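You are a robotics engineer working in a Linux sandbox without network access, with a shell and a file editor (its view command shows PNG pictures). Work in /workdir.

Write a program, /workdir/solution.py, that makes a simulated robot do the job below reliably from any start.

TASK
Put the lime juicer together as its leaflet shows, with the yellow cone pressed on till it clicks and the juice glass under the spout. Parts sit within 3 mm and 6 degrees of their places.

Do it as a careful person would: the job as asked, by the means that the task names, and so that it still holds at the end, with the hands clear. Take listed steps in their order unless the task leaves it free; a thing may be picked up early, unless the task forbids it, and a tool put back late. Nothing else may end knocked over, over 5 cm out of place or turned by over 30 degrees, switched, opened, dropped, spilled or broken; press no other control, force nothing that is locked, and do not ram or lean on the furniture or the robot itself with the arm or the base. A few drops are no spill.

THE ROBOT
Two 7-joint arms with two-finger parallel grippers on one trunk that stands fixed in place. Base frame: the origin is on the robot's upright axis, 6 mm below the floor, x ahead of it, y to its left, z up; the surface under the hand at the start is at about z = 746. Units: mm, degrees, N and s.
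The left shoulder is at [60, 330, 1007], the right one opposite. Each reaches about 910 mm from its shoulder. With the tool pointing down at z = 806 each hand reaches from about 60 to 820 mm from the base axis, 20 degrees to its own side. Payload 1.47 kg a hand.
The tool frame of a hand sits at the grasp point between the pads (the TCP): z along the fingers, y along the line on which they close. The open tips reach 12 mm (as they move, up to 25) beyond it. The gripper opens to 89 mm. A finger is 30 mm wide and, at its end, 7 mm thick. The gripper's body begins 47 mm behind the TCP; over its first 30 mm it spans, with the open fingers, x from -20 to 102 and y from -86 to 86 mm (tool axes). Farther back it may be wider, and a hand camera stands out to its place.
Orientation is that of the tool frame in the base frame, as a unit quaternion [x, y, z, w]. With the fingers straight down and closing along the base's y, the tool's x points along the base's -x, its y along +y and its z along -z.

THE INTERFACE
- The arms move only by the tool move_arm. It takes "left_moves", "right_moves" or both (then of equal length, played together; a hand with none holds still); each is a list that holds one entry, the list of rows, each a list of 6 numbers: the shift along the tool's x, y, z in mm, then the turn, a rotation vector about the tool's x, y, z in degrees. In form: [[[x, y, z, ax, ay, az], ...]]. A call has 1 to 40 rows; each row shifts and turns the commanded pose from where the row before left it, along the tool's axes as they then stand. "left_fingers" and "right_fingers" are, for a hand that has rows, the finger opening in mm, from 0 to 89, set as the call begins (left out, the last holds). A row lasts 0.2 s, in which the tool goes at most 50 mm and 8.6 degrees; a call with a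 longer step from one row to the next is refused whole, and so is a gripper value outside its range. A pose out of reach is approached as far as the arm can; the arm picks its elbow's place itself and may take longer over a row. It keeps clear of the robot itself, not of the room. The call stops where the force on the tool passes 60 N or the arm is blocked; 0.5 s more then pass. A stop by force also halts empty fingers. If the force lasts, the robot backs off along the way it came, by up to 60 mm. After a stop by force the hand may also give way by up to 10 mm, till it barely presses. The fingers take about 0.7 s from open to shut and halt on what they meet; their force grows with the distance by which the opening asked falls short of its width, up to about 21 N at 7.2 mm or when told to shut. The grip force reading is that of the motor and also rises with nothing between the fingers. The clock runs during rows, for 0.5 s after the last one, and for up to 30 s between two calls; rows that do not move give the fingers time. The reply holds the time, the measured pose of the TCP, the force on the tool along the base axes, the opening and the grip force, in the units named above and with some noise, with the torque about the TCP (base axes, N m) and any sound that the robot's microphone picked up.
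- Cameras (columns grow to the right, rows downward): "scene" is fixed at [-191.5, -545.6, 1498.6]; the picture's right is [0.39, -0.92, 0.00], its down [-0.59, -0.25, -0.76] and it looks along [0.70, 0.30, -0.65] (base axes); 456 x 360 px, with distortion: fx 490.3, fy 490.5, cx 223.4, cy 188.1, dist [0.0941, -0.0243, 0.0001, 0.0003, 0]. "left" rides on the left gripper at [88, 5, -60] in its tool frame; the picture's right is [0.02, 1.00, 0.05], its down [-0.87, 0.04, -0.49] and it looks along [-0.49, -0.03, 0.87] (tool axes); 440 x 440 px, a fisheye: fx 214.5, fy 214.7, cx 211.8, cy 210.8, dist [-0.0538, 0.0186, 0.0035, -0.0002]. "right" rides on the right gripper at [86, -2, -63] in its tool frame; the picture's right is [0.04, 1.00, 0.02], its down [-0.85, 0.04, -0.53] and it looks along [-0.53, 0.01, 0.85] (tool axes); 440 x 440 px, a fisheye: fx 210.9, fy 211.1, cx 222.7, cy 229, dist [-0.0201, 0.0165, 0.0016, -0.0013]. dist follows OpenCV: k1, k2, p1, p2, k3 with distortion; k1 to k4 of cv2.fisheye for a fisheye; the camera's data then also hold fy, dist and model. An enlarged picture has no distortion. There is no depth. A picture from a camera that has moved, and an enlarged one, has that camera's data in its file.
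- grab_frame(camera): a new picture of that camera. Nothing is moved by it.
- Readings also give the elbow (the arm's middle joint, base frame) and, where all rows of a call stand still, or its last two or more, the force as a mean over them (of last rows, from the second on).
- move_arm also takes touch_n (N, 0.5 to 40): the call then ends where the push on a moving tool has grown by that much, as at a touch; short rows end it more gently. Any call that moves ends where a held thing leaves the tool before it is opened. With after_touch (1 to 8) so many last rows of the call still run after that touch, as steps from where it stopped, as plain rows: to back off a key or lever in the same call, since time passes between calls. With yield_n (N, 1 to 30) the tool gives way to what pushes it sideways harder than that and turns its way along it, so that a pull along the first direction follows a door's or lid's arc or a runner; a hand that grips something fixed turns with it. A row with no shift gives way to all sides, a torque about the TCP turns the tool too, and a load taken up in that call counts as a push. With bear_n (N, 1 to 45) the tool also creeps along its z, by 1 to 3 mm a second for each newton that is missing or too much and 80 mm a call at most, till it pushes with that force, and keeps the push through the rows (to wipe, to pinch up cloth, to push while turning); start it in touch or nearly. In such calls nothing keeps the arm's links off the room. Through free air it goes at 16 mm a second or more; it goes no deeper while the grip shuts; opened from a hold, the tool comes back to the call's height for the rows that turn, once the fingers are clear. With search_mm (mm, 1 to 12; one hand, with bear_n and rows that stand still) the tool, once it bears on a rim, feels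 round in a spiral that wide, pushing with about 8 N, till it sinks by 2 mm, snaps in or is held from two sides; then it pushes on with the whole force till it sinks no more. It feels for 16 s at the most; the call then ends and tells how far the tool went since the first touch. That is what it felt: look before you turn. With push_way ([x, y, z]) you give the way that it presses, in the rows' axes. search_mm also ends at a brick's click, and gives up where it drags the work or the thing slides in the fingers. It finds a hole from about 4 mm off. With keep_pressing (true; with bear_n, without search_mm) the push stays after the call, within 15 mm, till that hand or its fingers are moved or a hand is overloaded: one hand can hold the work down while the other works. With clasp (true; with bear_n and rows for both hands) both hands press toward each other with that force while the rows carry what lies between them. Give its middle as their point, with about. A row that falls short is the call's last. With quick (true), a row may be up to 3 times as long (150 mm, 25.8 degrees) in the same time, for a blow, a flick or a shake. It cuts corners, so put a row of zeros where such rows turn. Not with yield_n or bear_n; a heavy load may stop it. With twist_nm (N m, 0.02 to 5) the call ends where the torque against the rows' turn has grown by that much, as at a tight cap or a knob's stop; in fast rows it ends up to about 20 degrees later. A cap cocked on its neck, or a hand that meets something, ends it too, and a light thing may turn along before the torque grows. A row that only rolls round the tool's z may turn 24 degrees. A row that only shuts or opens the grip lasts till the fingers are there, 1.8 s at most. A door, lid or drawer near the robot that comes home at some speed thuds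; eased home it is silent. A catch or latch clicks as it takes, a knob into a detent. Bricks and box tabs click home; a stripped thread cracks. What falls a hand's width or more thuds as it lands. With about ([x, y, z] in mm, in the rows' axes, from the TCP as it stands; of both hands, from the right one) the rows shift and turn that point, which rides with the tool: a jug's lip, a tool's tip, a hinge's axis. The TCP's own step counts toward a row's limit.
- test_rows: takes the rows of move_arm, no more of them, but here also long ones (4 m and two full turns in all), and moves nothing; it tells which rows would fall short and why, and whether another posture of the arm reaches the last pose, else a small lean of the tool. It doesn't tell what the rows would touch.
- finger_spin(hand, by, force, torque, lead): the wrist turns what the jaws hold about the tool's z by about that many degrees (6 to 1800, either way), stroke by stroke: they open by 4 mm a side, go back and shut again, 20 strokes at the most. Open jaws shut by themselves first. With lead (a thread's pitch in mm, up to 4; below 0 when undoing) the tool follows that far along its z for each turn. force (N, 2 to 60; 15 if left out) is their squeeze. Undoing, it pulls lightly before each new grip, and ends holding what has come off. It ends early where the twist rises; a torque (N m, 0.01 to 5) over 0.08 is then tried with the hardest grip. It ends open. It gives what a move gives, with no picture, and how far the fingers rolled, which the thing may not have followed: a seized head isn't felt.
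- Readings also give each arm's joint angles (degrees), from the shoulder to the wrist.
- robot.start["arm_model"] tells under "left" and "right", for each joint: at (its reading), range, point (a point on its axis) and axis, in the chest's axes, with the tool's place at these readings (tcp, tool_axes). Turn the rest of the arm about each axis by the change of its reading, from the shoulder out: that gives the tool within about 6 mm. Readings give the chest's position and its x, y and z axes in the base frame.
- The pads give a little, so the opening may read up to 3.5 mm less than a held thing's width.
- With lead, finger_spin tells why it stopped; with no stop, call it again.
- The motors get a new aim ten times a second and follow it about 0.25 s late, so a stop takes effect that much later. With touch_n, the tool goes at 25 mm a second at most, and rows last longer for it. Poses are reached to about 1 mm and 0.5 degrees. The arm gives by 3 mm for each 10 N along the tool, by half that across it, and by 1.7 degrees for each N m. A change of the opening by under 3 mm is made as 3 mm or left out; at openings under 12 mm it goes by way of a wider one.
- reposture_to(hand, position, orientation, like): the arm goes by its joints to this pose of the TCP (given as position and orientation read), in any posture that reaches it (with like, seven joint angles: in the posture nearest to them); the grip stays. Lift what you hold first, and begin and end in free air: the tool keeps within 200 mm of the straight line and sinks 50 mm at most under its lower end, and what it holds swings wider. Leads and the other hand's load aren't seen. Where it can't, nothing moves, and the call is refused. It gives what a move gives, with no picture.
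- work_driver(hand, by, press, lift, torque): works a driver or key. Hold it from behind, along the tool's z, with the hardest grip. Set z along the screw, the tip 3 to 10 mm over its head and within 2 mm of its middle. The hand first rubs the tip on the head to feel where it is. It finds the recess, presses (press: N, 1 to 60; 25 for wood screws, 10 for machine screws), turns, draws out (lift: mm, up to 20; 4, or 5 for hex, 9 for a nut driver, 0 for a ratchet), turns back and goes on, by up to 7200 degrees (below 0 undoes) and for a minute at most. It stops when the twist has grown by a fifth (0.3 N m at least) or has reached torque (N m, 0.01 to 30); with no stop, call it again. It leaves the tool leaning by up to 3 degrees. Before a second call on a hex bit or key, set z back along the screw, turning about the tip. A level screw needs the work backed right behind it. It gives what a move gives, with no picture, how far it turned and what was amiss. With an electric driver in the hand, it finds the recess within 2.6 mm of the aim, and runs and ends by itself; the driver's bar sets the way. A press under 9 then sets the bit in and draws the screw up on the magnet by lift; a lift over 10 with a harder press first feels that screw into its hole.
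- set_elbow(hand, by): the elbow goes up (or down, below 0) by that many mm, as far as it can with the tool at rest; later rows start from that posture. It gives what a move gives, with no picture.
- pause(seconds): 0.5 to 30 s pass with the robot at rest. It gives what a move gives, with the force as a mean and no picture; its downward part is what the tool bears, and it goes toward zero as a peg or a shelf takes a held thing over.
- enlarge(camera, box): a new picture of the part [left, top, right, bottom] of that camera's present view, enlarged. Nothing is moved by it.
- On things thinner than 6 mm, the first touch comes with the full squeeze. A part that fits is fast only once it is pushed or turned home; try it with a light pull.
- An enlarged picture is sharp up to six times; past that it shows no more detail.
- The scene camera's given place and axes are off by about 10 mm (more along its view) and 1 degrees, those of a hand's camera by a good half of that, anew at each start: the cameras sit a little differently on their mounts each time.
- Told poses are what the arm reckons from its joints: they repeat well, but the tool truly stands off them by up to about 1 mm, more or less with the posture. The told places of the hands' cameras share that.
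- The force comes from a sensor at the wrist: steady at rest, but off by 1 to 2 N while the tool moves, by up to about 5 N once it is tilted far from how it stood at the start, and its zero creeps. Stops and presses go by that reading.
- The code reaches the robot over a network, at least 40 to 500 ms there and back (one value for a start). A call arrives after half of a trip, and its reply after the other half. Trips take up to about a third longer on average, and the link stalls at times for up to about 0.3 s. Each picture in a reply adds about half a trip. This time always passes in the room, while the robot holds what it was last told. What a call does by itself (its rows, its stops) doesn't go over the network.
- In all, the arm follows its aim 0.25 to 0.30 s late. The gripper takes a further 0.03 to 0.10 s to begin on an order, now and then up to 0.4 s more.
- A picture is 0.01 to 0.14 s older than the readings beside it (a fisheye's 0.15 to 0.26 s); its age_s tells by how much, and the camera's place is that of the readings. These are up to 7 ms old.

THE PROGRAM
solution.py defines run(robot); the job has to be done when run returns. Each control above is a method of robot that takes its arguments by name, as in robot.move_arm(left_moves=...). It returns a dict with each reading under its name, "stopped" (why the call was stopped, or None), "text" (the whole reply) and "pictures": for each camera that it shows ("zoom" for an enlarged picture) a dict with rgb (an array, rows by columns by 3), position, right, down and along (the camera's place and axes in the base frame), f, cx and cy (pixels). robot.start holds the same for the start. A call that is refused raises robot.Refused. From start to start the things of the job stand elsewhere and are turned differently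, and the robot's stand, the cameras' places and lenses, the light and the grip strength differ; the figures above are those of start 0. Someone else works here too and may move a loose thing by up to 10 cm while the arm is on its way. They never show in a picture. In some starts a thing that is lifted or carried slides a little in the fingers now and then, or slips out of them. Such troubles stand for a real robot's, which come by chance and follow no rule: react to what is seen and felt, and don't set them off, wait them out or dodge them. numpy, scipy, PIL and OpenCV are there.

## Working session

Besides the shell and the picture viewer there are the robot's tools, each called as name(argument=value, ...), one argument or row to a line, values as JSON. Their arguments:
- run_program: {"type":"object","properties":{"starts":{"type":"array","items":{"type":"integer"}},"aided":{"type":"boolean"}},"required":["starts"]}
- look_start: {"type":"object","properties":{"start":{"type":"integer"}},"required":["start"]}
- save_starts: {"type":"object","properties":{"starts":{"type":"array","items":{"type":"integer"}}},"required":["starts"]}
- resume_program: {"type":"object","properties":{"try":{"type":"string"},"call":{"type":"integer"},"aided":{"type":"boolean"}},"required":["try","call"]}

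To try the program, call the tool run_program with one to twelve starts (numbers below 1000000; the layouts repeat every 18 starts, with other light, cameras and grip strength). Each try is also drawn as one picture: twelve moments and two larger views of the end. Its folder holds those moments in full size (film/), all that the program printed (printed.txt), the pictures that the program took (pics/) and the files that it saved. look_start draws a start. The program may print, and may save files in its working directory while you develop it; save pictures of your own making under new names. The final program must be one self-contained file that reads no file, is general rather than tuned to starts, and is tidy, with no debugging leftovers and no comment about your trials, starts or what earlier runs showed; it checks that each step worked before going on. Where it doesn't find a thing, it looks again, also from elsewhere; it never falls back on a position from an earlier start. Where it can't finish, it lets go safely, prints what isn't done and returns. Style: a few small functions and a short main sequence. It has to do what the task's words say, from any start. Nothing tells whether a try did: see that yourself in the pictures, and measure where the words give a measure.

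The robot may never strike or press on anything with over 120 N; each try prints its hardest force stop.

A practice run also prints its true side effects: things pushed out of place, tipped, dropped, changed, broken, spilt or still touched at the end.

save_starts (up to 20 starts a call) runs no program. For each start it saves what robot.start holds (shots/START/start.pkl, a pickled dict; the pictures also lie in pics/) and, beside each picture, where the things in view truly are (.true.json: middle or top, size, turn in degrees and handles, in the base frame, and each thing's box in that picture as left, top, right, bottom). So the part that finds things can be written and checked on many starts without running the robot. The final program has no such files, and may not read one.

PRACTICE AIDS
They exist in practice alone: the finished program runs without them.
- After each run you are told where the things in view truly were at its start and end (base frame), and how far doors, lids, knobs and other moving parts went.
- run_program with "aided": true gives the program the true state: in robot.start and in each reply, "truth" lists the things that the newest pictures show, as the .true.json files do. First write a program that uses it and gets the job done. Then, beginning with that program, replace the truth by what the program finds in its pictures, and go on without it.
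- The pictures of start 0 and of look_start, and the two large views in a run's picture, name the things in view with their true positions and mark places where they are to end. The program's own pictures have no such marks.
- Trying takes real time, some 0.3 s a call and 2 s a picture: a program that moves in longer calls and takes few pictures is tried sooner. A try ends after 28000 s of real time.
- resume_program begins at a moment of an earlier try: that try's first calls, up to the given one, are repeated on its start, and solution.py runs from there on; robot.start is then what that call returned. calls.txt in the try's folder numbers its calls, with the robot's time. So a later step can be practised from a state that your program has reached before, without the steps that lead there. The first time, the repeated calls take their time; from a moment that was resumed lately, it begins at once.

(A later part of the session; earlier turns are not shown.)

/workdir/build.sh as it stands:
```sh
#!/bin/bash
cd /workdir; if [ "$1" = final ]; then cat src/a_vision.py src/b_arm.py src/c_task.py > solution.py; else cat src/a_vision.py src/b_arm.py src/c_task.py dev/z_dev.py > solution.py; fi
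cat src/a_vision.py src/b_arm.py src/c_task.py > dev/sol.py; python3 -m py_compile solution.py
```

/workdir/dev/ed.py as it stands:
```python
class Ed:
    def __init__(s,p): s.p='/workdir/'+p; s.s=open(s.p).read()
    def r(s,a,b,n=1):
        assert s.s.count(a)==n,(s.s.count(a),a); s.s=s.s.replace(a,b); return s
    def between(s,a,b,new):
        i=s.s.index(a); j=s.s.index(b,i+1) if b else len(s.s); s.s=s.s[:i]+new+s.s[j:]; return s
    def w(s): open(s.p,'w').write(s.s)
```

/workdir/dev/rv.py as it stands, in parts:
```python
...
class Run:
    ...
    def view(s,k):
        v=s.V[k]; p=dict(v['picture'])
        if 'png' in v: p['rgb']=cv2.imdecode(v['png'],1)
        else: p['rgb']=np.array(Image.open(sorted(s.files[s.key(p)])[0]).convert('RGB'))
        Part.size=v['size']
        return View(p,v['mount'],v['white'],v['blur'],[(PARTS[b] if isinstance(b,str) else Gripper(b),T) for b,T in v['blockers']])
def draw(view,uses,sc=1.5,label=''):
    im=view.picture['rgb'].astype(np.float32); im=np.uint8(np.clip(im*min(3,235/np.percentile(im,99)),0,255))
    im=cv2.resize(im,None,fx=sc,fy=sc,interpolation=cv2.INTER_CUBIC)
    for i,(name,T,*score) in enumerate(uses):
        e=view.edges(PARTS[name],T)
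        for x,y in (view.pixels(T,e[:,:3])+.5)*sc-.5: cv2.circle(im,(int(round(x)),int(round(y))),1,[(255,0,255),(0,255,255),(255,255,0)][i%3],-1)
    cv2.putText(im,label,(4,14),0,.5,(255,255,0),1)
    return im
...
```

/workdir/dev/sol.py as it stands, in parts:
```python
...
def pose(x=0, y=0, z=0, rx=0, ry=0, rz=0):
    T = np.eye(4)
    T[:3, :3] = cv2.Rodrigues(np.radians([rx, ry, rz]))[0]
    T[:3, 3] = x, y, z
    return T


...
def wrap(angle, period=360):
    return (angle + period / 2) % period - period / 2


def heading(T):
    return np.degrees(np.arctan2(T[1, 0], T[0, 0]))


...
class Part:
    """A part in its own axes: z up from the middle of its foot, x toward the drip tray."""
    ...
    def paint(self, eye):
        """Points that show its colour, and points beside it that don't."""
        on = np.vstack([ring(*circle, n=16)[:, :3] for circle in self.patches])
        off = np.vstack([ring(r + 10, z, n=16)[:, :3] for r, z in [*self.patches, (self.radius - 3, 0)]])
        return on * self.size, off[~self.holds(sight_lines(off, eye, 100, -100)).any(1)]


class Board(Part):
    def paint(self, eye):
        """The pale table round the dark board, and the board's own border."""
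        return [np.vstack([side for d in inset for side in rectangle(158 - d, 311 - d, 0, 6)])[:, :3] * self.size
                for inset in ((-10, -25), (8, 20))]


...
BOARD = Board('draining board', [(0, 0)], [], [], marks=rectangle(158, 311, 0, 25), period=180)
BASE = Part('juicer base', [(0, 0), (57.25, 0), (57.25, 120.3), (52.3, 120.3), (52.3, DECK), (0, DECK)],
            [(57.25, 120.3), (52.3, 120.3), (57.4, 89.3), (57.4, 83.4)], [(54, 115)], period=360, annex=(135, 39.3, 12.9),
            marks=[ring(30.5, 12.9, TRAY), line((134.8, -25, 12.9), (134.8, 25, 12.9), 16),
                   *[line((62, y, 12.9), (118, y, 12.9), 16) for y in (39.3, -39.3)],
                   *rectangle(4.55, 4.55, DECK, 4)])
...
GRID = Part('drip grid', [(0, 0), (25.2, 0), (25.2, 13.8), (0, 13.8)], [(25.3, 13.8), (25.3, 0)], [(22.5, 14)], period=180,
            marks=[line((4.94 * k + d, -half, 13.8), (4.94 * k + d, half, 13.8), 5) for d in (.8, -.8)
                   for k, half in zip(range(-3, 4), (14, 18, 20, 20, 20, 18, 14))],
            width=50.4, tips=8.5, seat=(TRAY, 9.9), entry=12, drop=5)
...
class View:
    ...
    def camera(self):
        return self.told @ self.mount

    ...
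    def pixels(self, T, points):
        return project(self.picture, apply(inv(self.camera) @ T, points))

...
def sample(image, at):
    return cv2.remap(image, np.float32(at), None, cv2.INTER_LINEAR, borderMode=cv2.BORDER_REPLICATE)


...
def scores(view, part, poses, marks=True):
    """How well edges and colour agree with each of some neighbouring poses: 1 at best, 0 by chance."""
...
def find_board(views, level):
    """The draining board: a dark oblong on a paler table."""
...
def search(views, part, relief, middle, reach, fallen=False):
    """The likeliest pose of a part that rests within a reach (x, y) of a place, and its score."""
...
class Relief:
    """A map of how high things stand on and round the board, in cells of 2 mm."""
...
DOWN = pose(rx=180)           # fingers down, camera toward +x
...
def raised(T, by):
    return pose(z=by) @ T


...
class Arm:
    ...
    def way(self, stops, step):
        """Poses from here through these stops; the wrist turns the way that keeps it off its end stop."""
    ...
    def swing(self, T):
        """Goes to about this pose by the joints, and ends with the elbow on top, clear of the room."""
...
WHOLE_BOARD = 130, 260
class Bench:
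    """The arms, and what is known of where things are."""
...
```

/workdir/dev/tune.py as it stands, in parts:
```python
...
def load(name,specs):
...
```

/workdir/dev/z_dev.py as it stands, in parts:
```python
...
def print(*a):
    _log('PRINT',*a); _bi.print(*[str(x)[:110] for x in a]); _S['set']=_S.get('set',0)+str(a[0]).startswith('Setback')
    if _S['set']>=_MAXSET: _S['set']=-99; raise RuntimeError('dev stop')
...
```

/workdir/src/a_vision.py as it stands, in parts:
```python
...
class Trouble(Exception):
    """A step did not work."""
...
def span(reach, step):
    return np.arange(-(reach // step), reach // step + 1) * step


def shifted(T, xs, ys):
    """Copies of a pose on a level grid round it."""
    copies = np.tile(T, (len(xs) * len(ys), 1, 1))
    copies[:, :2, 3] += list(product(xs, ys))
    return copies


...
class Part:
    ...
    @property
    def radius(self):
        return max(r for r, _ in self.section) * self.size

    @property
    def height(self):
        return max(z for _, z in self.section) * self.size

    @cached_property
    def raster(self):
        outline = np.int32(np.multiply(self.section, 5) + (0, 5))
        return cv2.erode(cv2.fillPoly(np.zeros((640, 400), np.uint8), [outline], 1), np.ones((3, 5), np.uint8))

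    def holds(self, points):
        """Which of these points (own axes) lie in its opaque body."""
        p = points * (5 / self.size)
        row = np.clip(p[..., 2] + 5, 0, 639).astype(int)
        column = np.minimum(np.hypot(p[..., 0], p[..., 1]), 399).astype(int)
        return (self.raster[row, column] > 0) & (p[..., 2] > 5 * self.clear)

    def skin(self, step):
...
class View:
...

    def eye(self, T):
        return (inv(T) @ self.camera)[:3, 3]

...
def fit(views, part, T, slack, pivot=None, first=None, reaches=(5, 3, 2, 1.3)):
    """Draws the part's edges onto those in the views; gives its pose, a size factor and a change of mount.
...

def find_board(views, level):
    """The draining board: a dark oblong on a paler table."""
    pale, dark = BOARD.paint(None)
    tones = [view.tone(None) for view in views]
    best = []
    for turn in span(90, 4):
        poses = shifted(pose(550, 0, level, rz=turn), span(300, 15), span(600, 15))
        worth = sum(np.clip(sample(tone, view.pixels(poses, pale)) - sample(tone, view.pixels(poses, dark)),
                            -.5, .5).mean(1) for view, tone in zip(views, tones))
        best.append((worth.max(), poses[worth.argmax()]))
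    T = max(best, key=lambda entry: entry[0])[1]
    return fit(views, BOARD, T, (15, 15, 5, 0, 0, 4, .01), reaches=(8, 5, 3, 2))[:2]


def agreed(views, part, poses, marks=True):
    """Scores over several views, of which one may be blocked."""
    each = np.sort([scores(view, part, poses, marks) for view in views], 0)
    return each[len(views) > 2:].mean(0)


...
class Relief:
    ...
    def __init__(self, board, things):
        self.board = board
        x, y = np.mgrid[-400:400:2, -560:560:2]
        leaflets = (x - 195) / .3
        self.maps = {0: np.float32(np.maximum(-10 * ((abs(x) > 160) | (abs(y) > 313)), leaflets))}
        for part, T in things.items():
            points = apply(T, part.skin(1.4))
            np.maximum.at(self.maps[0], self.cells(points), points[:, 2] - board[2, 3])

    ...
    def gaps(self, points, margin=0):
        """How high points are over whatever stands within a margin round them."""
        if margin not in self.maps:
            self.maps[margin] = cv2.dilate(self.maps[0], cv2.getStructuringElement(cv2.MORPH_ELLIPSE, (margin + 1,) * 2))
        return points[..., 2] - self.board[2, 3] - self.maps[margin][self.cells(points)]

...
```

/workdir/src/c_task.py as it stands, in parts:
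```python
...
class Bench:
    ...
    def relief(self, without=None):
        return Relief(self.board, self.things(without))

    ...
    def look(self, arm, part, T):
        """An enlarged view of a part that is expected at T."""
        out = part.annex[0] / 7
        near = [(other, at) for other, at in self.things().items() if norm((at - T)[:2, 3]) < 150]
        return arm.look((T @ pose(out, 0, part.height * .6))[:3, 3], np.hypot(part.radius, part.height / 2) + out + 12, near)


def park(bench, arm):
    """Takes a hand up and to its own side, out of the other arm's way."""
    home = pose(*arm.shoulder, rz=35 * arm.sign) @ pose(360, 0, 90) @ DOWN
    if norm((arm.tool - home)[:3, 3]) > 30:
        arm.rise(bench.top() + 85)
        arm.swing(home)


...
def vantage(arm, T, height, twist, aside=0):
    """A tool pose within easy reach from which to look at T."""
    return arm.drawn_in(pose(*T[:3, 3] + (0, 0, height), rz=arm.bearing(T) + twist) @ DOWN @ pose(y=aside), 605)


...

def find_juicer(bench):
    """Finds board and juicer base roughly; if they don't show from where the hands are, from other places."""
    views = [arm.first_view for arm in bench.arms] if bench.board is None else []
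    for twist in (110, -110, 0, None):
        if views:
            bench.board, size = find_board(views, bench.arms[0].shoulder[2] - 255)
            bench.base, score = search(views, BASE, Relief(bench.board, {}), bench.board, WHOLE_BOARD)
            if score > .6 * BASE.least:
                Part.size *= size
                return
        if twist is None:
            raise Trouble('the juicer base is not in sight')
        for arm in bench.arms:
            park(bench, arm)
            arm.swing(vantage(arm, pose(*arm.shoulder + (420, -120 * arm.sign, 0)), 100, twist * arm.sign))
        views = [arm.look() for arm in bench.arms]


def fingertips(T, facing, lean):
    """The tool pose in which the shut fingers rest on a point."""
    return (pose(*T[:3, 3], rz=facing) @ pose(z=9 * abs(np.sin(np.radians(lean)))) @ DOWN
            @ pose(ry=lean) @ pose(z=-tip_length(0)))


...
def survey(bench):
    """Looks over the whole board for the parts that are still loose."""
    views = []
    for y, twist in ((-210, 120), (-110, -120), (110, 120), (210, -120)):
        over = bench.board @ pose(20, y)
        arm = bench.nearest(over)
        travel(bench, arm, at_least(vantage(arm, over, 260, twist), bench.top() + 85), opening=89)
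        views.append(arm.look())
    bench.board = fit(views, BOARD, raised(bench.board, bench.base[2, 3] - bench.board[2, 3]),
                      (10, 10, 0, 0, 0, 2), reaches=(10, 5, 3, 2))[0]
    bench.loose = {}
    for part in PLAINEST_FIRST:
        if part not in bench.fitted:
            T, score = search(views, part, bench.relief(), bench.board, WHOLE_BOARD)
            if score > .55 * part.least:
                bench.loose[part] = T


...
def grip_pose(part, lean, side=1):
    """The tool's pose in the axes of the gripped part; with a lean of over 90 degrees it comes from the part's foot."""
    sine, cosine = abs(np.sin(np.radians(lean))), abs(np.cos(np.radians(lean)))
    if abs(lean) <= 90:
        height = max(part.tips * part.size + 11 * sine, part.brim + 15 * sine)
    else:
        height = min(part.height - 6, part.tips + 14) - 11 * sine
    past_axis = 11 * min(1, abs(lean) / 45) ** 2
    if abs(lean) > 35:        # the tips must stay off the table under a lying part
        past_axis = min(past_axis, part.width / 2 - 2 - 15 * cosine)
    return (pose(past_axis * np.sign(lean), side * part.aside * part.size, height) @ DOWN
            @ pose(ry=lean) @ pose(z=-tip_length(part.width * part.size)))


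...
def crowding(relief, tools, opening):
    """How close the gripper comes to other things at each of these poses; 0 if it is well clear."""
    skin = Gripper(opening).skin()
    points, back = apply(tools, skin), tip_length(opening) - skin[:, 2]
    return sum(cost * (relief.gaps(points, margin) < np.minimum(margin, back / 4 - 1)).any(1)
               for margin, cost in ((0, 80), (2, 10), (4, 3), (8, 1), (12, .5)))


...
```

View /tmp/o.png

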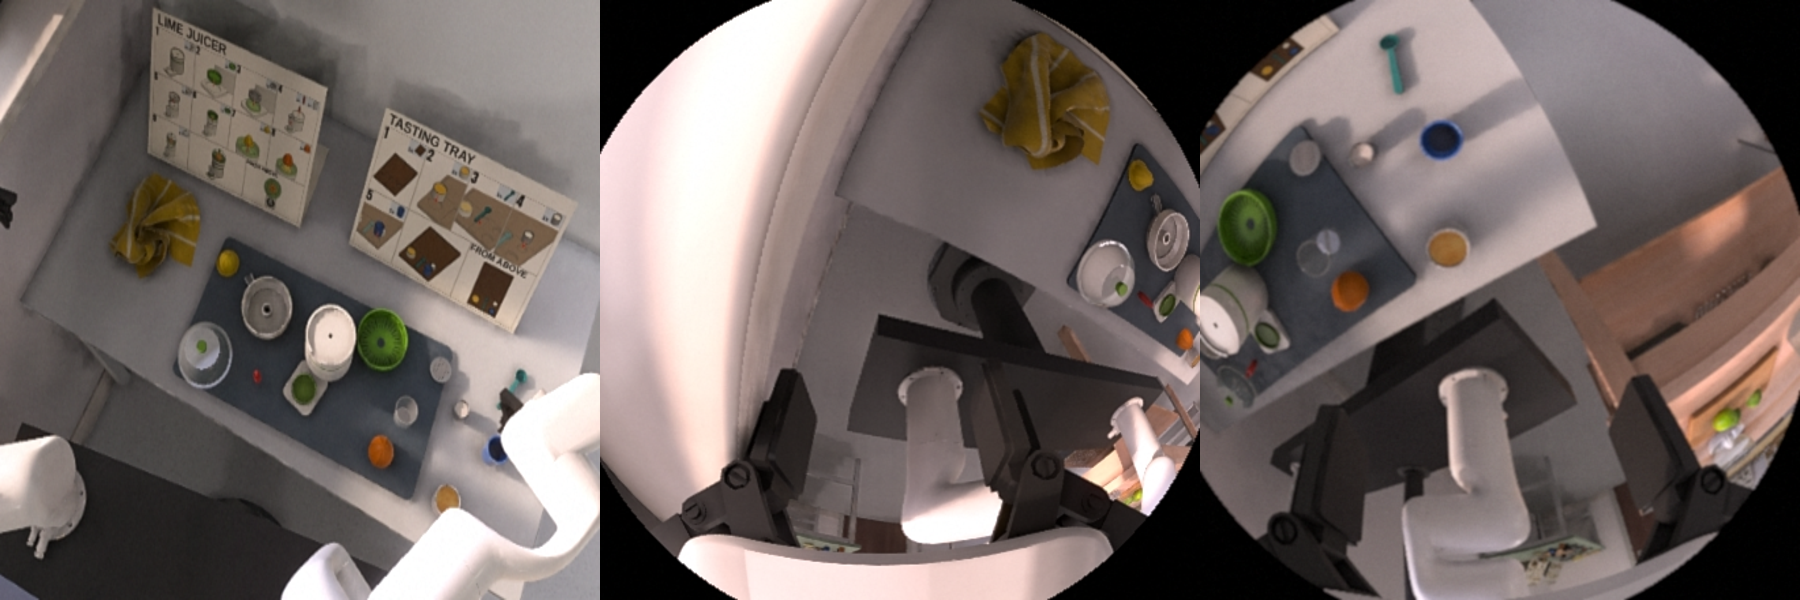

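```bash
cd /workdir && grep -E "search (drip grid|juice glass)  " runs/026_start35/log.txt | cut -c1-130; python3 - <<'E'
import sys; sys.path.insert(0,'/workdir/dev')
from rv import *
R=Run('26_35')
ims=[]
for k in (12,13,14,15):
    v=R.view(k); print(k,v.camera[:3,3].round(),[round(float(scores(v,GRID,pose(630.5,-357.7,744.3,rz=11)[None],m)[0]),2) for m in (0,1)])
    ims.append(draw(v,[('drip grid',pose(630.5,-357.7,744.3,rz=11))]*0,1.4))
Image.fromarray(np.vstack([np.hstack(ims[:2]),np.hstack(ims[2:])])).save('/tmp/o.png')
E
python3 - <<'E'
import re,glob,collections,numpy as np
D=collections.defaultdict(lambda:([],[]))
for f in glob.glob('/workdir/runs/02[1-9]_*/log.txt'):
    for l in open(f):
        if 'PLAN' in l or 'HUNT' in l: break
        m=re.search(r'search (.*?)  v\d+\.\. (\S+) .*ERR \[(.*)\]',l)
        if m: D[m[1]][int(np.linalg.norm([float(x) for x in m[3].split()])>7)].append(float(m[2]))
for k,(a,b) in D.items(): print(k,len(a),'true lowest',sorted(a)[:6],'false',sorted(b)[::-1][:5])
E
```

```text
[50 103s]  search drip grid  v14.. 0.19 cpu 2 [706.7 253.6 744.3] h17.1 t0.0 ERR [ 75.7 611.6  -0.2] yaw 7.1 truetilt 0
[50 103s]  search juice glass  v14.. 0.16 cpu 2 [719.7 253.4 744.3] h-9.9 t0.0 ERR [217.7 609.4   0. ] yaw 0.0 truetilt 0
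[77 174s]  search drip grid  v22.. 0.23 cpu 2 [503.1 -98.4 756.5] h-96.8 t0.0 ERR [-127.9  259.6   12.1] yaw 73.2 truetilt 0
[77 174s]  search juice glass  v22.. 0.17 cpu 2 [719.6 254.  744.3] h-9.8 t0.0 ERR [217.6 610.    0. ] yaw 0.0 truetilt 0
[86 211s]  search drip grid  v26.. 0.08 cpu 1 [511.1 -28.9 744.3] h-77.3 t0.0 ERR [-119.9  329.1   -0.2] yaw -87.3 truetilt 0
[95 251s]  search drip grid  v30.. 0.18 cpu 1 [570.2 214.4 744.3] h72.7 t0.0 ERR [-60.8 572.4  -0.2] yaw 62.7 truetilt 0
[104 292s]  search drip grid  v34.. 0.13 cpu 1 [ 724.4 -216.8  744.3] h-9.8 t0.0 ERR [ 93.4 141.2  -0.2] yaw -19.8 truetilt 0
[112 325s]  search drip grid  v38.. 0.15 cpu 1 [329.9  -4.  734.3] h53.2 t0.0 ERR [-301.1  354.   -10.2] yaw 43.2 truetilt 0
[121 367s]  search drip grid  v42.. 0.25 cpu 1 [321.  -28.2 734.3] h-38.3 t0.0 ERR [-310.   329.8  -10.2] yaw -48.3 truetilt 0
[130 406s]  search drip grid  v46.. 0.95 cpu 1 [ 630.1 -357.4  744.3] h11.2 t0.0 ERR [-0.9  0.6 -0.2] yaw 1.2 truetilt 0
[177 490s]  search juice glass  v62.. 0.31 cpu 0 [492.5 -98.  766.8] h171.5 t0.0 ERR [ -9.5 258.   22.6] yaw 0.0 truetilt 0
[187 515s]  search juice glass  v63.. 0.17 cpu 2 [719.8 253.4 744.3] h-9.8 t0.0 ERR [217.8 609.4   0. ] yaw 0.0 truetilt 0
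[199 549s]  search juice glass  v67.. 0.22 cpu 1 [620.6 275.1 744.3] h-9.8 t0.0 ERR [118.6 631.1   0. ] yaw 0.0 truetilt 0
12 [ 615. -106. 1022.] [0.0, 0.0]
13 [ 517.  -17. 1052.] [0.0, 0.0]
14 [ 497. -162. 1061.] [0.85, 0.52]
15 [ 583. -221. 1061.] [0.94, 0.73]
juicer base 7 true lowest [0.57, 0.66, 0.67, 0.72, 0.73, 0.73] false [0.74, 0.73, 0.73, 0.68, 0.68]
pulp sieve 26 true lowest [0.61, 0.62, 0.65, 0.65, 0.65, 0.66] false []
juice bowl 26 true lowest [0.57, 0.57, 0.58, 0.58, 0.58, 0.58] false []
orange cone 26 true lowest [0.54, 0.54, 0.54, 0.55, 0.61, 0.67] false []
yellow cone 26 true lowest [0.6, 0.62, 0.62, 0.63, 0.63, 0.64] false []
drip cup 26 true lowest [0.58, 0.78, 0.79, 0.8, 0.81, 0.81] false []
dust cover 26 true lowest [0.56, 0.59, 0.59, 0.61, 0.62, 0.62] false []
drive spindle 26 true lowest [0.46, 0.53, 0.53, 0.57, 0.58, 0.58] false []
drip grid 25 true lowest [0.37, 0.39, 0.44, 0.44, 0.45, 0.46] false [0.19]
juice glass 25 true lowest [0.29, 0.36, 0.38, 0.39, 0.4, 0.4] false [0.16]
```

View /tmp/o.png

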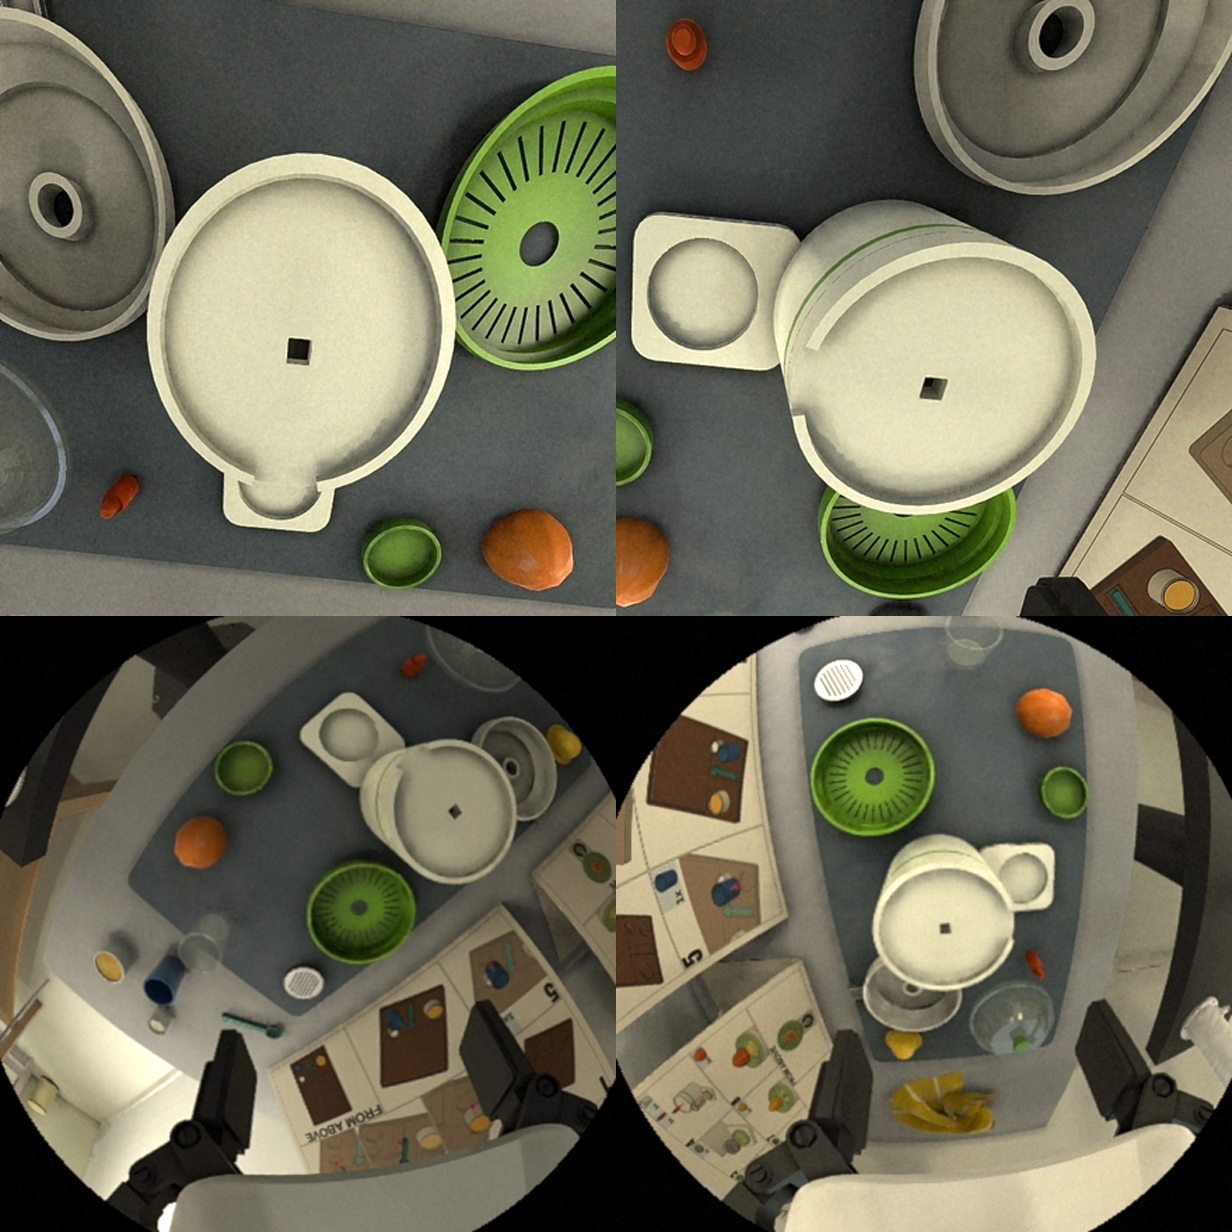

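```bash
cd /workdir/dev && export OMP_NUM_THREADS=1; cat > t_board.py <<'E'
from rv import *
import types
np.set_printoptions(precision=0,suppress=True,linewidth=220)
E=[]
for d in sorted(glob.glob('/workdir/runs/02[1-9]_*')):
    V=pickle.load(open(d+'/views.pkl','rb')); R=Run.__new__(Run); R.V=V
    k=[i for i,v in enumerate(V) if 'plans' in v][0]
    tr=V[k]['truth']['draining board']; b=V[k]['plans'][0][2]
    vs=[R.view(i) for i in range(k-3,k+1)]
    T,s=find_board(vs,b['base'][2,3])
    e=np.r_[b['board'][:2,3]-tr['centre'][:2],T[:2,3]-tr['centre'][:2],T[2,3]-b['base'][2,3],wrap(heading(T)-tr['yaw']-90,180)]
    E.append(e)
    if abs(e).max()>3: print(d[-12:],e)
print(len(E),abs(np.array(E)).max(0))
E
python3 t_board.py; cat > t_first.py <<'E'
from rv import *
import types
np.set_printoptions(precision=0,suppress=True,linewidth=220)
for s in map(int,sys.argv[1:]) if sys.argv[1:] else sorted(map(int,os.listdir('../shots'))):
    Part.size=1.
    b=Bench(types.SimpleNamespace(start=pickle.load(open(f'../shots/{s}/start.pkl','rb'))))
    tr={}
    for f in glob.glob(f'../shots/{s}/pics/*.true.json'):
        j=json.load(open(f)); tr.update({t['name']:t for t in (j if isinstance(j,list) else j['things'])})
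    views=[a.first_view for a in b.arms]
    B,size=find_board(views,b.arms[0].shoulder[2]-255)
    T,score=search(views,BASE,Relief(B,{}),B,WHOLE_BOARD)
    t=tr['juicer base']; ax=np.array(t['centre'])-pose(rz=t['yaw']-90)[:3,0]*38.5-(0,0,59)
    e=B[:2,3]-tr['draining board']['centre'][:2] if 'draining board' in tr else np.zeros(2)
    if norm(e)>12 or norm(T[:3,3]-ax)>18 or score<.45 or abs(wrap(heading(T)-t['yaw']+90))>8: print(s,'board',e,'base',T[:3,3]-ax,round(wrap(heading(T)-t['yaw']+90)),round(score,2),round(size,3))
E
python3 t_first.py
```

```text
8 board [1. 1.] base [-4.  4.  2.] 0 0.43 0.967
13 board [-13.  -4.] base [-12.  -6.  10.] 0 0.61 0.965
15 board [  6. -19.] base [ 1. -6. -7.] -2 0.61 0.982
17 board [ -1. -35.] base [-17.  -5.   5.] 1 0.47 1.008
23 board [ 3. -0.] base [6. 3. 6.] 2 0.43 1.0
28 board [ -6. -11.] base [ -4. -10.   7.] 0 0.73 0.972
30 board [ -4. -14.] base [-6.  0.  8.] 1 0.66 0.981
33 board [-14. -93.] base [ 2. -0. 12.] 0 0.32 0.975
34 board [  94. -255.] base [  83. -187.   12.] -14 0.25 1.005
35 board [132. -92.] base [  42. -103.   19.] -137 0.24 0.993
38 board [ 5. -7.] base [  7.  -7. -16.] 0 0.8 0.991
41 board [146. 531.] base [ 14. 552.  14.] -148 0.33 1.006
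42 board [0. 0.] base [  6. 523.  -3.] 49 0.26 0.995
44 board [0. 0.] base [-152.  500.    3.] -154 0.16 1.008
51 board [ 26. 373.] base [-34. 498.   2.] -135 0.32 0.992
53 board [171. 659.] base [201. 454.  -3.] -144 0.17 0.996
56 board [ -9. -13.] base [ -9. -11.   8.] 1 0.65 0.978Traceback (most recent call last):
  File "/workdir/dev/t_board.py", line 6, in <module>
    V=pickle.load(open(d+'/views.pkl','rb')); R=Run.__new__(Run); R.V=V
                  ~~~~^^^^^^^^^^^^^^^^^^^^^
FileNotFoundError: [Errno 2] No such file or directory: '/workdir/runs/021_start15/views.pkl'
```

```bash
cd /workdir/dev && export OMP_NUM_THREADS=1; sed -i "s#glob.glob('/workdir/runs/02\[1-9\]_\*')#[f[:-10] for f in glob.glob('/workdir/runs/02[2-9]_*/views.pkl')]#" t_board.py; python3 t_board.py; python3 - <<'E'
import pickle,numpy as np
from PIL import Image
rows=[]
for side in 'left','right':
    rows.append(np.hstack([np.array(Image.fromarray(pickle.load(open(f'../shots/{s}/start.pkl','rb'))['pictures'][side]['rgb']).resize((300,300))) for s in (35,41,42,44,51,53)]))
Image.fromarray(np.vstack(rows)).save('/tmp/o.png')
E
```

```text
/023_start19 [ 0. -2.  0. -2. -5. -0.]
/023_start21 [-0. -0.  7. -7.  0. -3.]
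/023_start22 [-1.  0. -1.  0. -3. -0.]
/023_start23 [-1.  1. -1.  1. -6. -1.]
/024_start25 [-0.  1. -1.  3. -5. -0.]
/025_start24 [ 0. -1.  0. -0. -4. -0.]
/025_start25 [-1.  1. -1.  3. -5. -0.]
/026_start24 [-0. -1. -0. -0. -5. -1.]
/026_start32 [ 0. -2.  0. -2. -3. -0.]
/026_start35 [15. 91. -0.  3. -6.  0.]
/026_start37 [-1.  1. -1.  1. -5. -0.]
26 [15. 91.  7.  7.  6.  3.]
```

View /tmp/o.png

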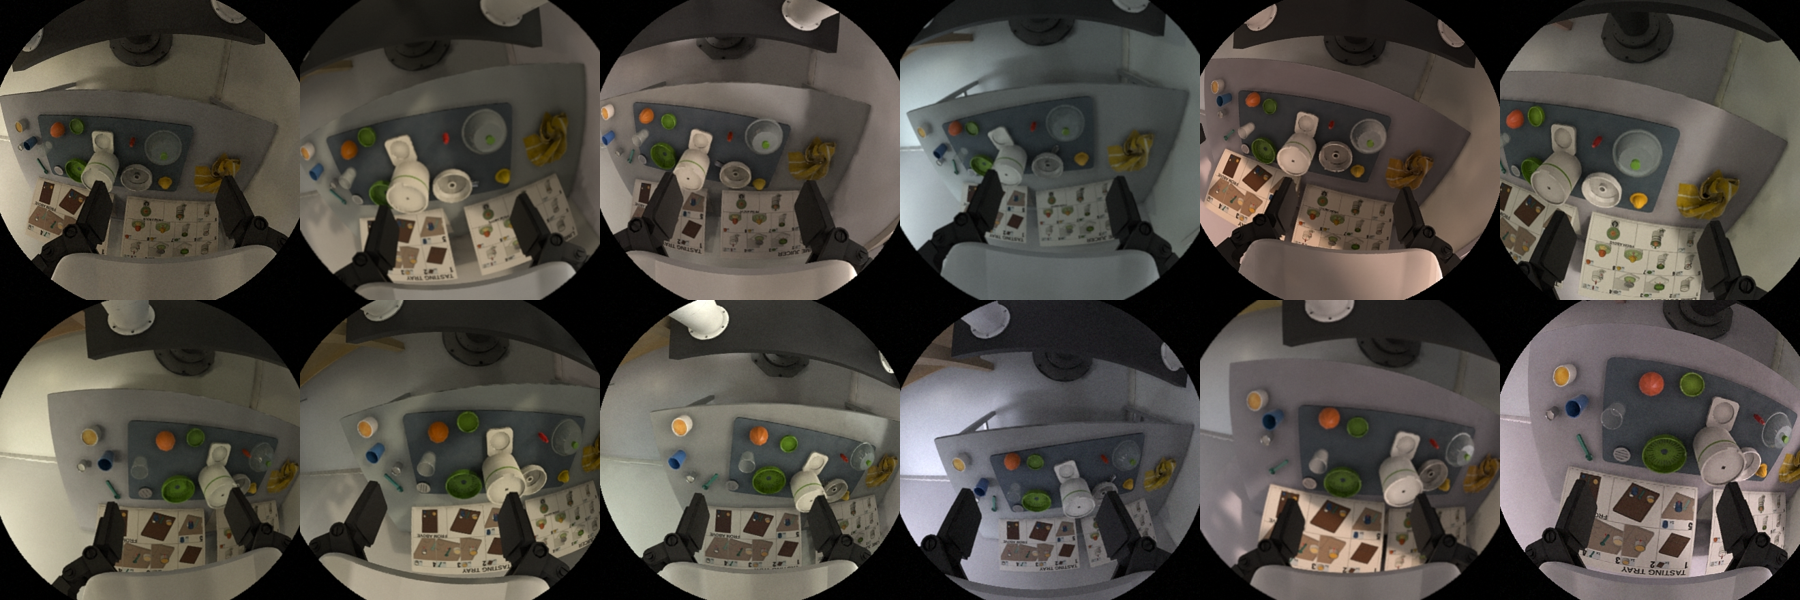

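```bash
cd /workdir && export OMP_NUM_THREADS=1
cd dev; cat > t_b2.py <<'E'
from rv import *
import types,time
np.set_printoptions(precision=2,suppress=True,linewidth=220)
TB={}
for s in sorted(map(int,os.listdir('../shots'))):
    for f in glob.glob(f'../shots/{s}/pics/*.true.json'):
        j=json.load(open(f))
        for t in (j if isinstance(j,list) else j['things']):
            if t['name']=='draining board': TB[s%18]=t
out=[]
for s in sorted(map(int,os.listdir('../shots'))):
    Part.size=.98
    b=Bench(types.SimpleNamespace(start=pickle.load(open(f'../shots/{s}/start.pkl','rb'))))
    t=TB[s%18]; T=pose(*t['centre'][:2],t['centre'][2]+5,rz=t['yaw']+90)
    pale,dark=BOARD.paint(None); r=[]
    for a in b.arms:
        v=a.first_view; rgb=cv2.GaussianBlur(np.float32(v.picture['rgb']),(0,0),1.5)+5
        for tone in v.tone(None),np.log(rgb[...,0]/rgb[...,2]):
            r.append(np.median(sample(tone,v.pixels(T[None],pale))-sample(tone,v.pixels(T[None],dark))))
    out.append(r)
out=np.array(out); print(np.percentile(out,[0,10,50,100],axis=0)); print({k:(v['centre'][:2],v['yaw']+90) for k,v in sorted(TB.items())})
E
python3 t_b2.py
```

```text
[[0.12 0.02 0.14 0.01]
 [0.34 0.05 0.28 0.04]
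 [0.59 0.07 0.53 0.08]
 [0.91 0.14 0.87 0.15]]
{0: ([463.0, -170.0], -16.0), 1: ([585.0, -13.0], 5.0), 2: ([525.0, -28.0], 11.0), 3: ([545.0, -359.0], -41.0), 4: ([517.0, -3.0], 2.0), 5: ([544.0, 59.0], 6.0), 6: ([556.0, 33.0], -7.0), 7: ([505.0, 78.0], 12.0), 8: ([614.0, -17.0], 11.0), 9: ([488.0, 0.0], 1.0), 10: ([530.0, 21.0], -1.0), 11: ([439.0, 29.0], -5.0), 12: ([468.0, -130.0], -6.0), 13: ([530.0, -137.0], -11.0), 14: ([493.0, -8.0], 6.0), 15: ([534.0, -170.0], -9.0), 16: ([560.0, -128.0], -11.0), 17: ([568.0, -109.0], -10.0)}
```

save_starts(
  starts=[58,59,60,61,62,63,64,65,66,67,68,69,70,71,72,73,74,75,76,77],
)

```text
shots/58: start.pkl, pics/000_scene.true.json, pics/000_right.true.json, pics/000_left.true.json
shots/59: start.pkl, pics/000_scene.true.json, pics/000_right.true.json, pics/000_left.true.json
shots/60: start.pkl, pics/000_scene.true.json, pics/000_right.true.json, pics/000_left.true.json
shots/61: start.pkl, pics/000_scene.true.json, pics/000_right.true.json, pics/000_left.true.json
shots/62: start.pkl, pics/000_scene.true.json, pics/000_right.true.json, pics/000_left.true.json
shots/63: start.pkl, pics/000_scene.true.json, pics/000_right.true.json, pics/000_left.true.json
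shots/64: start.pkl, pics/000_scene.true.json, pics/000_right.true.json, pics/000_left.true.json
shots/65: start.pkl, pics/000_scene.true.json, pics/000_right.true.json, pics/000_left.true.json
shots/66: start.pkl, pics/000_scene.true.json, pics/000_right.true.json, pics/000_left.true.json
shots/67: start.pkl, pics/000_scene.true.json, pics/000_right.true.json, pics/000_left.true.json
shots/68: start.pkl, pics/000_scene.true.json, pics/000_right.true.json, pics/000_left.true.json
shots/69: start.pkl, pics/000_scene.true.json, pics/000_right.true.json, pics/000_left.true.json
shots/70: start.pkl, pics/000_scene.true.json, pics/000_right.true.json, pics/000_left.true.json
shots/71: start.pkl, pics/000_scene.true.json, pics/000_right.true.json, pics/000_left.true.json
shots/72: start.pkl, pics/000_scene.true.json, pics/000_right.true.json, pics/000_left.true.json
shots/73: start.pkl, pics/000_scene.true.json, pics/000_right.true.json, pics/000_left.true.json
shots/74: start.pkl, pics/000_scene.true.json, pics/000_right.true.json, pics/000_left.true.json
shots/75: start.pkl, pics/000_scene.true.json, pics/000_right.true.json, pics/000_left.true.json
shots/76: start.pkl, pics/000_scene.true.json, pics/000_right.true.json, pics/000_left.true.json
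shots/77: start.pkl, pics/000_scene.true.json, pics/000_right.true.json, pics/000_left.true.json
```

save_starts(
  starts=[78,79,80,81,82,83,84,85,86,87,88,89,90,91,92,93,94,95,96,97],
)

```text
shots/78: start.pkl, pics/000_scene.true.json, pics/000_right.true.json, pics/000_left.true.json
shots/79: start.pkl, pics/000_scene.true.json, pics/000_right.true.json, pics/000_left.true.json
shots/80: start.pkl, pics/000_scene.true.json, pics/000_right.true.json, pics/000_left.true.json
shots/81: start.pkl, pics/000_scene.true.json, pics/000_right.true.json, pics/000_left.true.json
shots/82: start.pkl, pics/000_scene.true.json, pics/000_right.true.json, pics/000_left.true.json
shots/83: start.pkl, pics/000_scene.true.json, pics/000_right.true.json, pics/000_left.true.json
shots/84: start.pkl, pics/000_scene.true.json, pics/000_right.true.json, pics/000_left.true.json
shots/85: start.pkl, pics/000_scene.true.json, pics/000_right.true.json, pics/000_left.true.json
shots/86: start.pkl, pics/000_scene.true.json, pics/000_right.true.json, pics/000_left.true.json
shots/87: start.pkl, pics/000_scene.true.json, pics/000_right.true.json, pics/000_left.true.json
shots/88: start.pkl, pics/000_scene.true.json, pics/000_right.true.json, pics/000_left.true.json
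shots/89: start.pkl, pics/000_scene.true.json, pics/000_right.true.json, pics/000_left.true.json
shots/90: start.pkl, pics/000_scene.true.json, pics/000_right.true.json, pics/000_left.true.json
shots/91: start.pkl, pics/000_scene.true.json, pics/000_right.true.json, pics/000_left.true.json
shots/92: start.pkl, pics/000_scene.true.json, pics/000_right.true.json, pics/000_left.true.json
shots/93: start.pkl, pics/000_scene.true.json, pics/000_right.true.json, pics/000_left.true.json
shots/94: start.pkl, pics/000_scene.true.json, pics/000_right.true.json, pics/000_left.true.json
shots/95: start.pkl, pics/000_scene.true.json, pics/000_right.true.json, pics/000_left.true.json
shots/96: start.pkl, pics/000_scene.true.json, pics/000_right.true.json, pics/000_left.true.json
shots/97: start.pkl, pics/000_scene.true.json, pics/000_right.true.json, pics/000_left.true.json
```

```bash
cd /workdir && export OMP_NUM_THREADS=1; python3 - <<'E'
import sys; sys.path.insert(0,'/workdir/dev'); sys.path.insert(0,'/workdir')
from ed import Ed
Ed('src/a_vision.py').between('def find_board(','def agreed(','''def find_board(views, level):
    """The draining board, an oblong that is darker and bluer than the table round it: its pose and a size factor."""
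    def contrast(view, poses):
        table, board = (sample(view.shades, view.pixels(poses, points)) for points in BOARD.paint(None))
        red, green, blue = np.moveaxis(table - board, -1, 0)
        return (np.clip(green / .15, -1, 1) + np.clip((red - blue) / .05, -1, 1)).mean(1)

    found = []
    for turn in span(90, 3):
        poses = shifted(pose(550, 0, level, rz=turn), span(300, 12), span(600, 12))
        worth = sum(contrast(view, poses) for view in views)
        found.append((worth.max(), poses[worth.argmax()]))
    found.sort(key=lambda entry: -entry[0])
    best = [fit(views, BOARD, T, (15, 15, 5, 0, 0, 4, .01), reaches=(8, 5, 3, 2))[:2] for _, T in found[:3]]
    return max(best, key=lambda entry: agreed(views, BOARD, entry[0][None] @ np.diag([entry[1]] * 3 + [1]))[0])


''').r('''    def eye(self, T):''','''    @cached_property
    def shades(self):
        return np.log(cv2.GaussianBlur(np.float32(self.picture['rgb']), (0, 0), 1.5) + 5)

    def eye(self, T):''').w()
Ed('dev/t_first.py').r("    tr={}\n","    tr={'draining board':{'centre':TB[s%18][0]}}\n").r("for s in map(int,sys","TB={0: ([463.0, -170.0], -16.0), 1: ([585.0, -13.0], 5.0), 2: ([525.0, -28.0], 11.0), 3: ([545.0, -359.0], -41.0), 4: ([517.0, -3.0], 2.0), 5: ([544.0, 59.0], 6.0), 6: ([556.0, 33.0], -7.0), 7: ([505.0, 78.0], 12.0), 8: ([614.0, -17.0], 11.0), 9: ([488.0, 0.0], 1.0), 10: ([530.0, 21.0], -1.0), 11: ([439.0, 29.0], -5.0), 12: ([468.0, -130.0], -6.0), 13: ([530.0, -137.0], -11.0), 14: ([493.0, -8.0], 6.0), 15: ([534.0, -170.0], -9.0), 16: ([560.0, -128.0], -11.0), 17: ([568.0, -109.0], -10.0)}\nfor s in map(int,sys").r("norm(e)>12","norm(e)>16").w()
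E
./build.sh; cd dev; time python3 t_first.py $(seq 0 48) > /tmp/a.txt & cd /workdir/dev; python3 t_first.py $(seq 49 97); wait; cat /tmp/a.txt
```

```text
51 board [ -5. -98.] base [15. -3.  5.] 3 0.37 0.986
59 board [-6.  2.] base [-0.  2.  9.] 1 0.42 1.007
69 board [-2. 18.] base [-6.  1.  4.] 4 0.41 1.017
72 board [ 65. -23.] base [-11.  -2.   1.] -1 0.76 0.992
73 board [-4.  2.] base [  8.   8. -17.] 4 0.52 1.0
80 board [ 22. 538.] base [ -8. 529.   4.] -77 0.2 0.985
87 board [ 7. 15.] base [ -1. -12.  -2.] -2 0.46 0.986
92 board [ 41. -41.] base [-4.  2.  4.] 1 0.51 1.004
8 board [1. 1.] base [-4.  4.  2.] 0 0.43 0.967
23 board [ 3. -0.] base [6. 3. 6.] 2 0.43 1.0
35 board [-0. 17.] base [-5.  5.  2.] 1 0.52 0.983
38 board [  50. -235.] base [-5. -5.  5.] 1 0.48 1.022
41 board [134.  78.] base [233. 243.   2.] -170 0.28 0.989
real	4m30.392s
user	4m13.803s
sys	0m13.532s
```

```bash
cd /workdir/dev && export OMP_NUM_THREADS=1; cat > t_b3.py <<'E'
from rv import *
import types,time
exec([l for l in open('t_first.py') if l.startswith('TB=')][0])
def coarse(views,level,cb,cc,mask):
    pts=BOARD.paint(None)
    def contrast(view, poses):
        a,b=(view.pixels(poses, p) for p in pts)
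        red, green, blue = np.moveaxis(sample(view.shades,a)-sample(view.shades,b), -1, 0)
        x,y=np.clip(green / cb, -1, 1), np.clip((red - blue) / cc, -1, 1)
        ok=(abs(red-blue)<.3)&(abs(green)<1.)
        return np.array([(x+y).mean(1),((x+y)*ok).mean(1),(np.minimum(x,y).clip(0)*ok).mean(1),np.minimum(x,y).clip(0).mean(1)])
    best=[]
    for turn in span(90,4):
        poses = shifted(pose(550, 0, level, rz=turn), span(300, 15), span(600, 15))
        w=sum(contrast(v,poses) for v in views); best.append([(x.max(),*poses[x.argmax()][:2,3]) for x in w])
    best=np.array(best); return [best[best[:,k,0].argmax(),k] for k in range(4)]
for s in map(int,sys.argv[1:]):
    Part.size=1.
    b=Bench(types.SimpleNamespace(start=pickle.load(open(f'../shots/{s}/start.pkl','rb'))))
    views=[a.first_view for a in b.arms]
    print(s,[(round(float(r[0]),2),int(norm(r[1:]-TB[s%18][0]))) for r in coarse(views,752,.12,.04,0)])
E
python3 t_b3.py 51 72 80 92 38 41 > /tmp/a.txt & python3 t_b3.py 35 42 44 53 69 33; wait; cat /tmp/a.txt
```

```text
35 [(2.48, 22), (2.32, 22), (1.0, 19), (1.05, 22)]
42 [(2.4, 13), (2.36, 13), (1.19, 13), (1.21, 13)]
44 [(2.05, 13), (2.09, 13), (1.04, 13), (1.04, 13)]
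53 [(1.84, 42), (1.89, 26), (1.09, 26), (1.09, 26)]
69 [(2.36, 5), (2.26, 5), (0.99, 20), (1.01, 5)]
33 [(2.29, 20), (2.24, 20), (1.09, 20), (1.18, 86)]
51 [(2.18, 86), (1.93, 86), (0.95, 86), (1.11, 86)]
72 [(1.82, 90), (1.87, 76), (1.15, 18), (1.15, 18)]
80 [(1.82, 512), (1.85, 512), (0.88, 13), (0.91, 103)]
92 [(2.06, 61), (2.06, 61), (0.98, 19), (1.02, 17)]
38 [(2.05, 230), (2.07, 61), (1.07, 5), (1.11, 5)]
41 [(1.76, 153), (1.62, 27), (1.02, 16), (1.02, 16)]
```

```bash
cd /workdir && export OMP_NUM_THREADS=1; python3 - <<'E'
import sys; sys.path.insert(0,'/workdir/dev'); sys.path.insert(0,'/workdir')
from ed import Ed
e=Ed('src/a_vision.py')
e.r('''        return (np.clip(green / .15, -1, 1) + np.clip((red - blue) / .05, -1, 1)).mean(1)
''','''        return (np.clip(np.minimum(green / .12, (red - blue) / .04), 0, 1) * (green < 1) * (red - blue < .3)).mean(1)
''').r("for turn in span(90, 3):","for turn in span(90, 4):").r("span(300, 12), span(600, 12)","span(300, 15), span(600, 15)")
e.r('''        leaflets = (x - 195) / .3
        self.maps = {0: np.float32(np.maximum(-10 * ((abs(x) > 160) | (abs(y) > 313)), leaflets))}
''','''        table, leaflets, walls = -10 * ((abs(x) > 160) | (abs(y) > 313)), (x - 195) / .3, (abs(y) - 540) * 50
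        self.maps = {0: np.float32(np.max([table, leaflets, walls], 0))}
''').w()
e=Ed('src/c_task.py')
e.r('''    """Takes a hand up and to its own side, out of the other arm's way."""
    home = pose(*arm.shoulder, rz=35 * arm.sign) @ pose(360, 0, 90) @ DOWN
''','''    """Takes a hand up and to its own end of the table, out of the other arm's way."""
    out = 0 if bench.base is None else 500 + arm.sign * bench.base[1, 3]
    home = pose(370, arm.sign * np.clip(out, 400, 520), arm.shoulder[2] + 90) @ DOWN
''')
e.between('def find_juicer(','def fingertips(','''def find_juicer(bench):
    """Finds board and juicer base roughly; if they don't show from where the hands are, from other places."""
    views = [arm.first_view for arm in bench.arms] if bench.board is None else []
    for twist in (110, -110, 0, None):
        if views:
            board, size = find_board(views, bench.arms[0].shoulder[2] - 255)
            base, score = search(views, BASE, Relief(board, {}), board, WHOLE_BOARD)
            if score > .7 * BASE.least:
                bench.board, bench.base, Part.size = board, base, Part.size * size
                return
        if twist is None:
            raise Trouble('the juicer base is not in sight')
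        for arm in bench.arms:
            park(bench, arm)
        for arm in bench.arms:
            arm.swing(vantage(arm, pose(*arm.shoulder + (420, -120 * arm.sign, 0)), 100, twist * arm.sign))
        views = [arm.look() for arm in bench.arms]


''')
e.r('''    bench.board = fit(views, BOARD, raised(bench.board, bench.base[2, 3] - bench.board[2, 3]),
                      (10, 10, 0, 0, 0, 2), reaches=(10, 5, 3, 2))[0]
    bench.loose = {}
''','''    boards = [fit(views, BOARD, raised(T, bench.base[2, 3] - T[2, 3]), (10, 10, 0, 0, 0, 2), reaches=(10, 5, 3, 2))[0]
              for T in (bench.board, find_board(views, bench.base[2, 3])[0])]
    bench.board, bench.loose = max(boards, key=lambda T: agreed(views, BOARD, T[None])[0]), {}
''')
e.r('''        past_axis = min(past_axis, part.width / 2 - 2 - 15 * cosine)
''','''        past_axis = min(past_axis - part.brim, part.width / 2 - 2 - 15 * cosine)
''')
e.r('''    return sum(cost * (relief.gaps(points, margin) < np.minimum(margin, back / 4 - 1)).any(1)
               for margin, cost in ((0, 80), (2, 10), (4, 3), (8, 1), (12, .5)))
''','''    deepest = np.maximum(0, -relief.gaps(points).min(1))
    return 10 * deepest + 1000 * (relief.gaps(points[:, back > 30]) < 0).any(1) + sum(
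        cost * (relief.gaps(points, margin) < np.minimum(margin, back / 4 - 1)).any(1)
        for margin, cost in ((0, 40), (2, 10), (4, 3), (8, 1), (12, .5)))
''')
e.w()
E
./build.sh; cd dev; python3 t_first.py $(seq 0 48) > /tmp/a.txt & cd /workdir/dev; python3 t_first.py $(seq 49 97); wait; cat /tmp/a.txt; awk -F'[][ ]' '$2>=185 && $2<=191' ../runs/026_start37/log.txt | grep -v head | cut -c1-170;  python3 rv.py 026_37:54 026_24:69 026_31:121 125
```

```text
51 board [15. -1.] base [ 16.  -3. -14.] -2 0.68 0.978
53 board [  4. -17.] base [-1. -7. -5.] 1 0.58 1.001
59 board [-6.  2.] base [-0.  2.  9.] 1 0.42 1.007
69 board [ 8. -5.] base [-8.  1.  1.] 4 0.43 0.953
73 board [-4.  2.] base [  8.   8. -17.] 4 0.52 1.0
87 board [  6. -22.] base [  1. -14.  -7.] -2 0.41 1.002
8 board [1. 1.] base [-4.  4.  2.] 0 0.43 0.967
17 board [ 9. 20.] base [-21.  -3.  15.] 4 0.44 1.012
23 board [ 3. -0.] base [6. 3. 6.] 2 0.43 1.0
38 board [ 5. -7.] base [  7.  -7. -16.] 0 0.8 0.991
41 board [ -6. -11.] base [-15.   6.   6.] 2 0.39 1.025
[185 409s]  search yellow cone  v50.. 0.61 cpu 1 [596.5  13.3 912.2] h4.7 t0.0 ERR [4.5 0.3 6.2] yaw 0.0 truetilt 19
[185 409s]  search yellow cone fallen v50.. 0.67 cpu 29 [598.   12.9 907.1] h7.1 t15.2 ERR [1.1 1.  0.4] yaw 0.0 truetilt 19
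[185 409s] HUNT yellow cone v50 0.67 [598.   12.9 907.1] h7.1 t15.2 ERR [1.1 1.  0.4] yaw 0.0 truetilt 19
[185 409s] PLAN yellow cone right cost 95.8 | psi 104 lean 10 str 545 | psi 41 lean 7 str 584 crowd [94.5  0. ]
[186 443s]    mv l rep [354.8, 536.8, 1096.7] F [-0.2, -0.1, 0.0] o 88.8 j [-33, -22, 0, 117, 0, 84, 0] e [6, 295, 1297]
[187 446s]    mv r rep [583.3, 6.9, 1011.6] F [0.3, -0.2, 0.4] o 88.8 j [22, 22, 15, 83, -11, 66, -97] e [202, -257, 1258]
[188 447s]    mv r 3 [583.4, 6.9, 1011.8] F [0.4, 0.0, 0.3] o 55.5 j [22, 22, 15, 83, -11, 66, -97] e [202, -257, 1258]
[189 447s]  spot yellow cone v54 score 0.66 [599.   12.5 907. ] h7.3 t16.9 ERR [1.7 0.9 0.2] yaw 0.0 truetilt 19
[189 447s] UNSEATED yellow cone [27.3  1.8  5.1] t16.9
[190 449s]    mv r 2 [585.0, 8.6, 987.0] F [0.3, -0.4, 0.3] o 55.5 j [22, 23, 15, 86, -13, 62, -95] e [203, -255, 1256]
[191 453s]    mv r 20 [589.9, 12.6, 950.1] F [0.3, -0.2, 1.1] o 55.5 j [22, 25, 14, 88, -14, 57, -94] e [213, -250, 1248]
[191 453s] PRINT Setback: the fingers met something on their way to the yellow cone.
```

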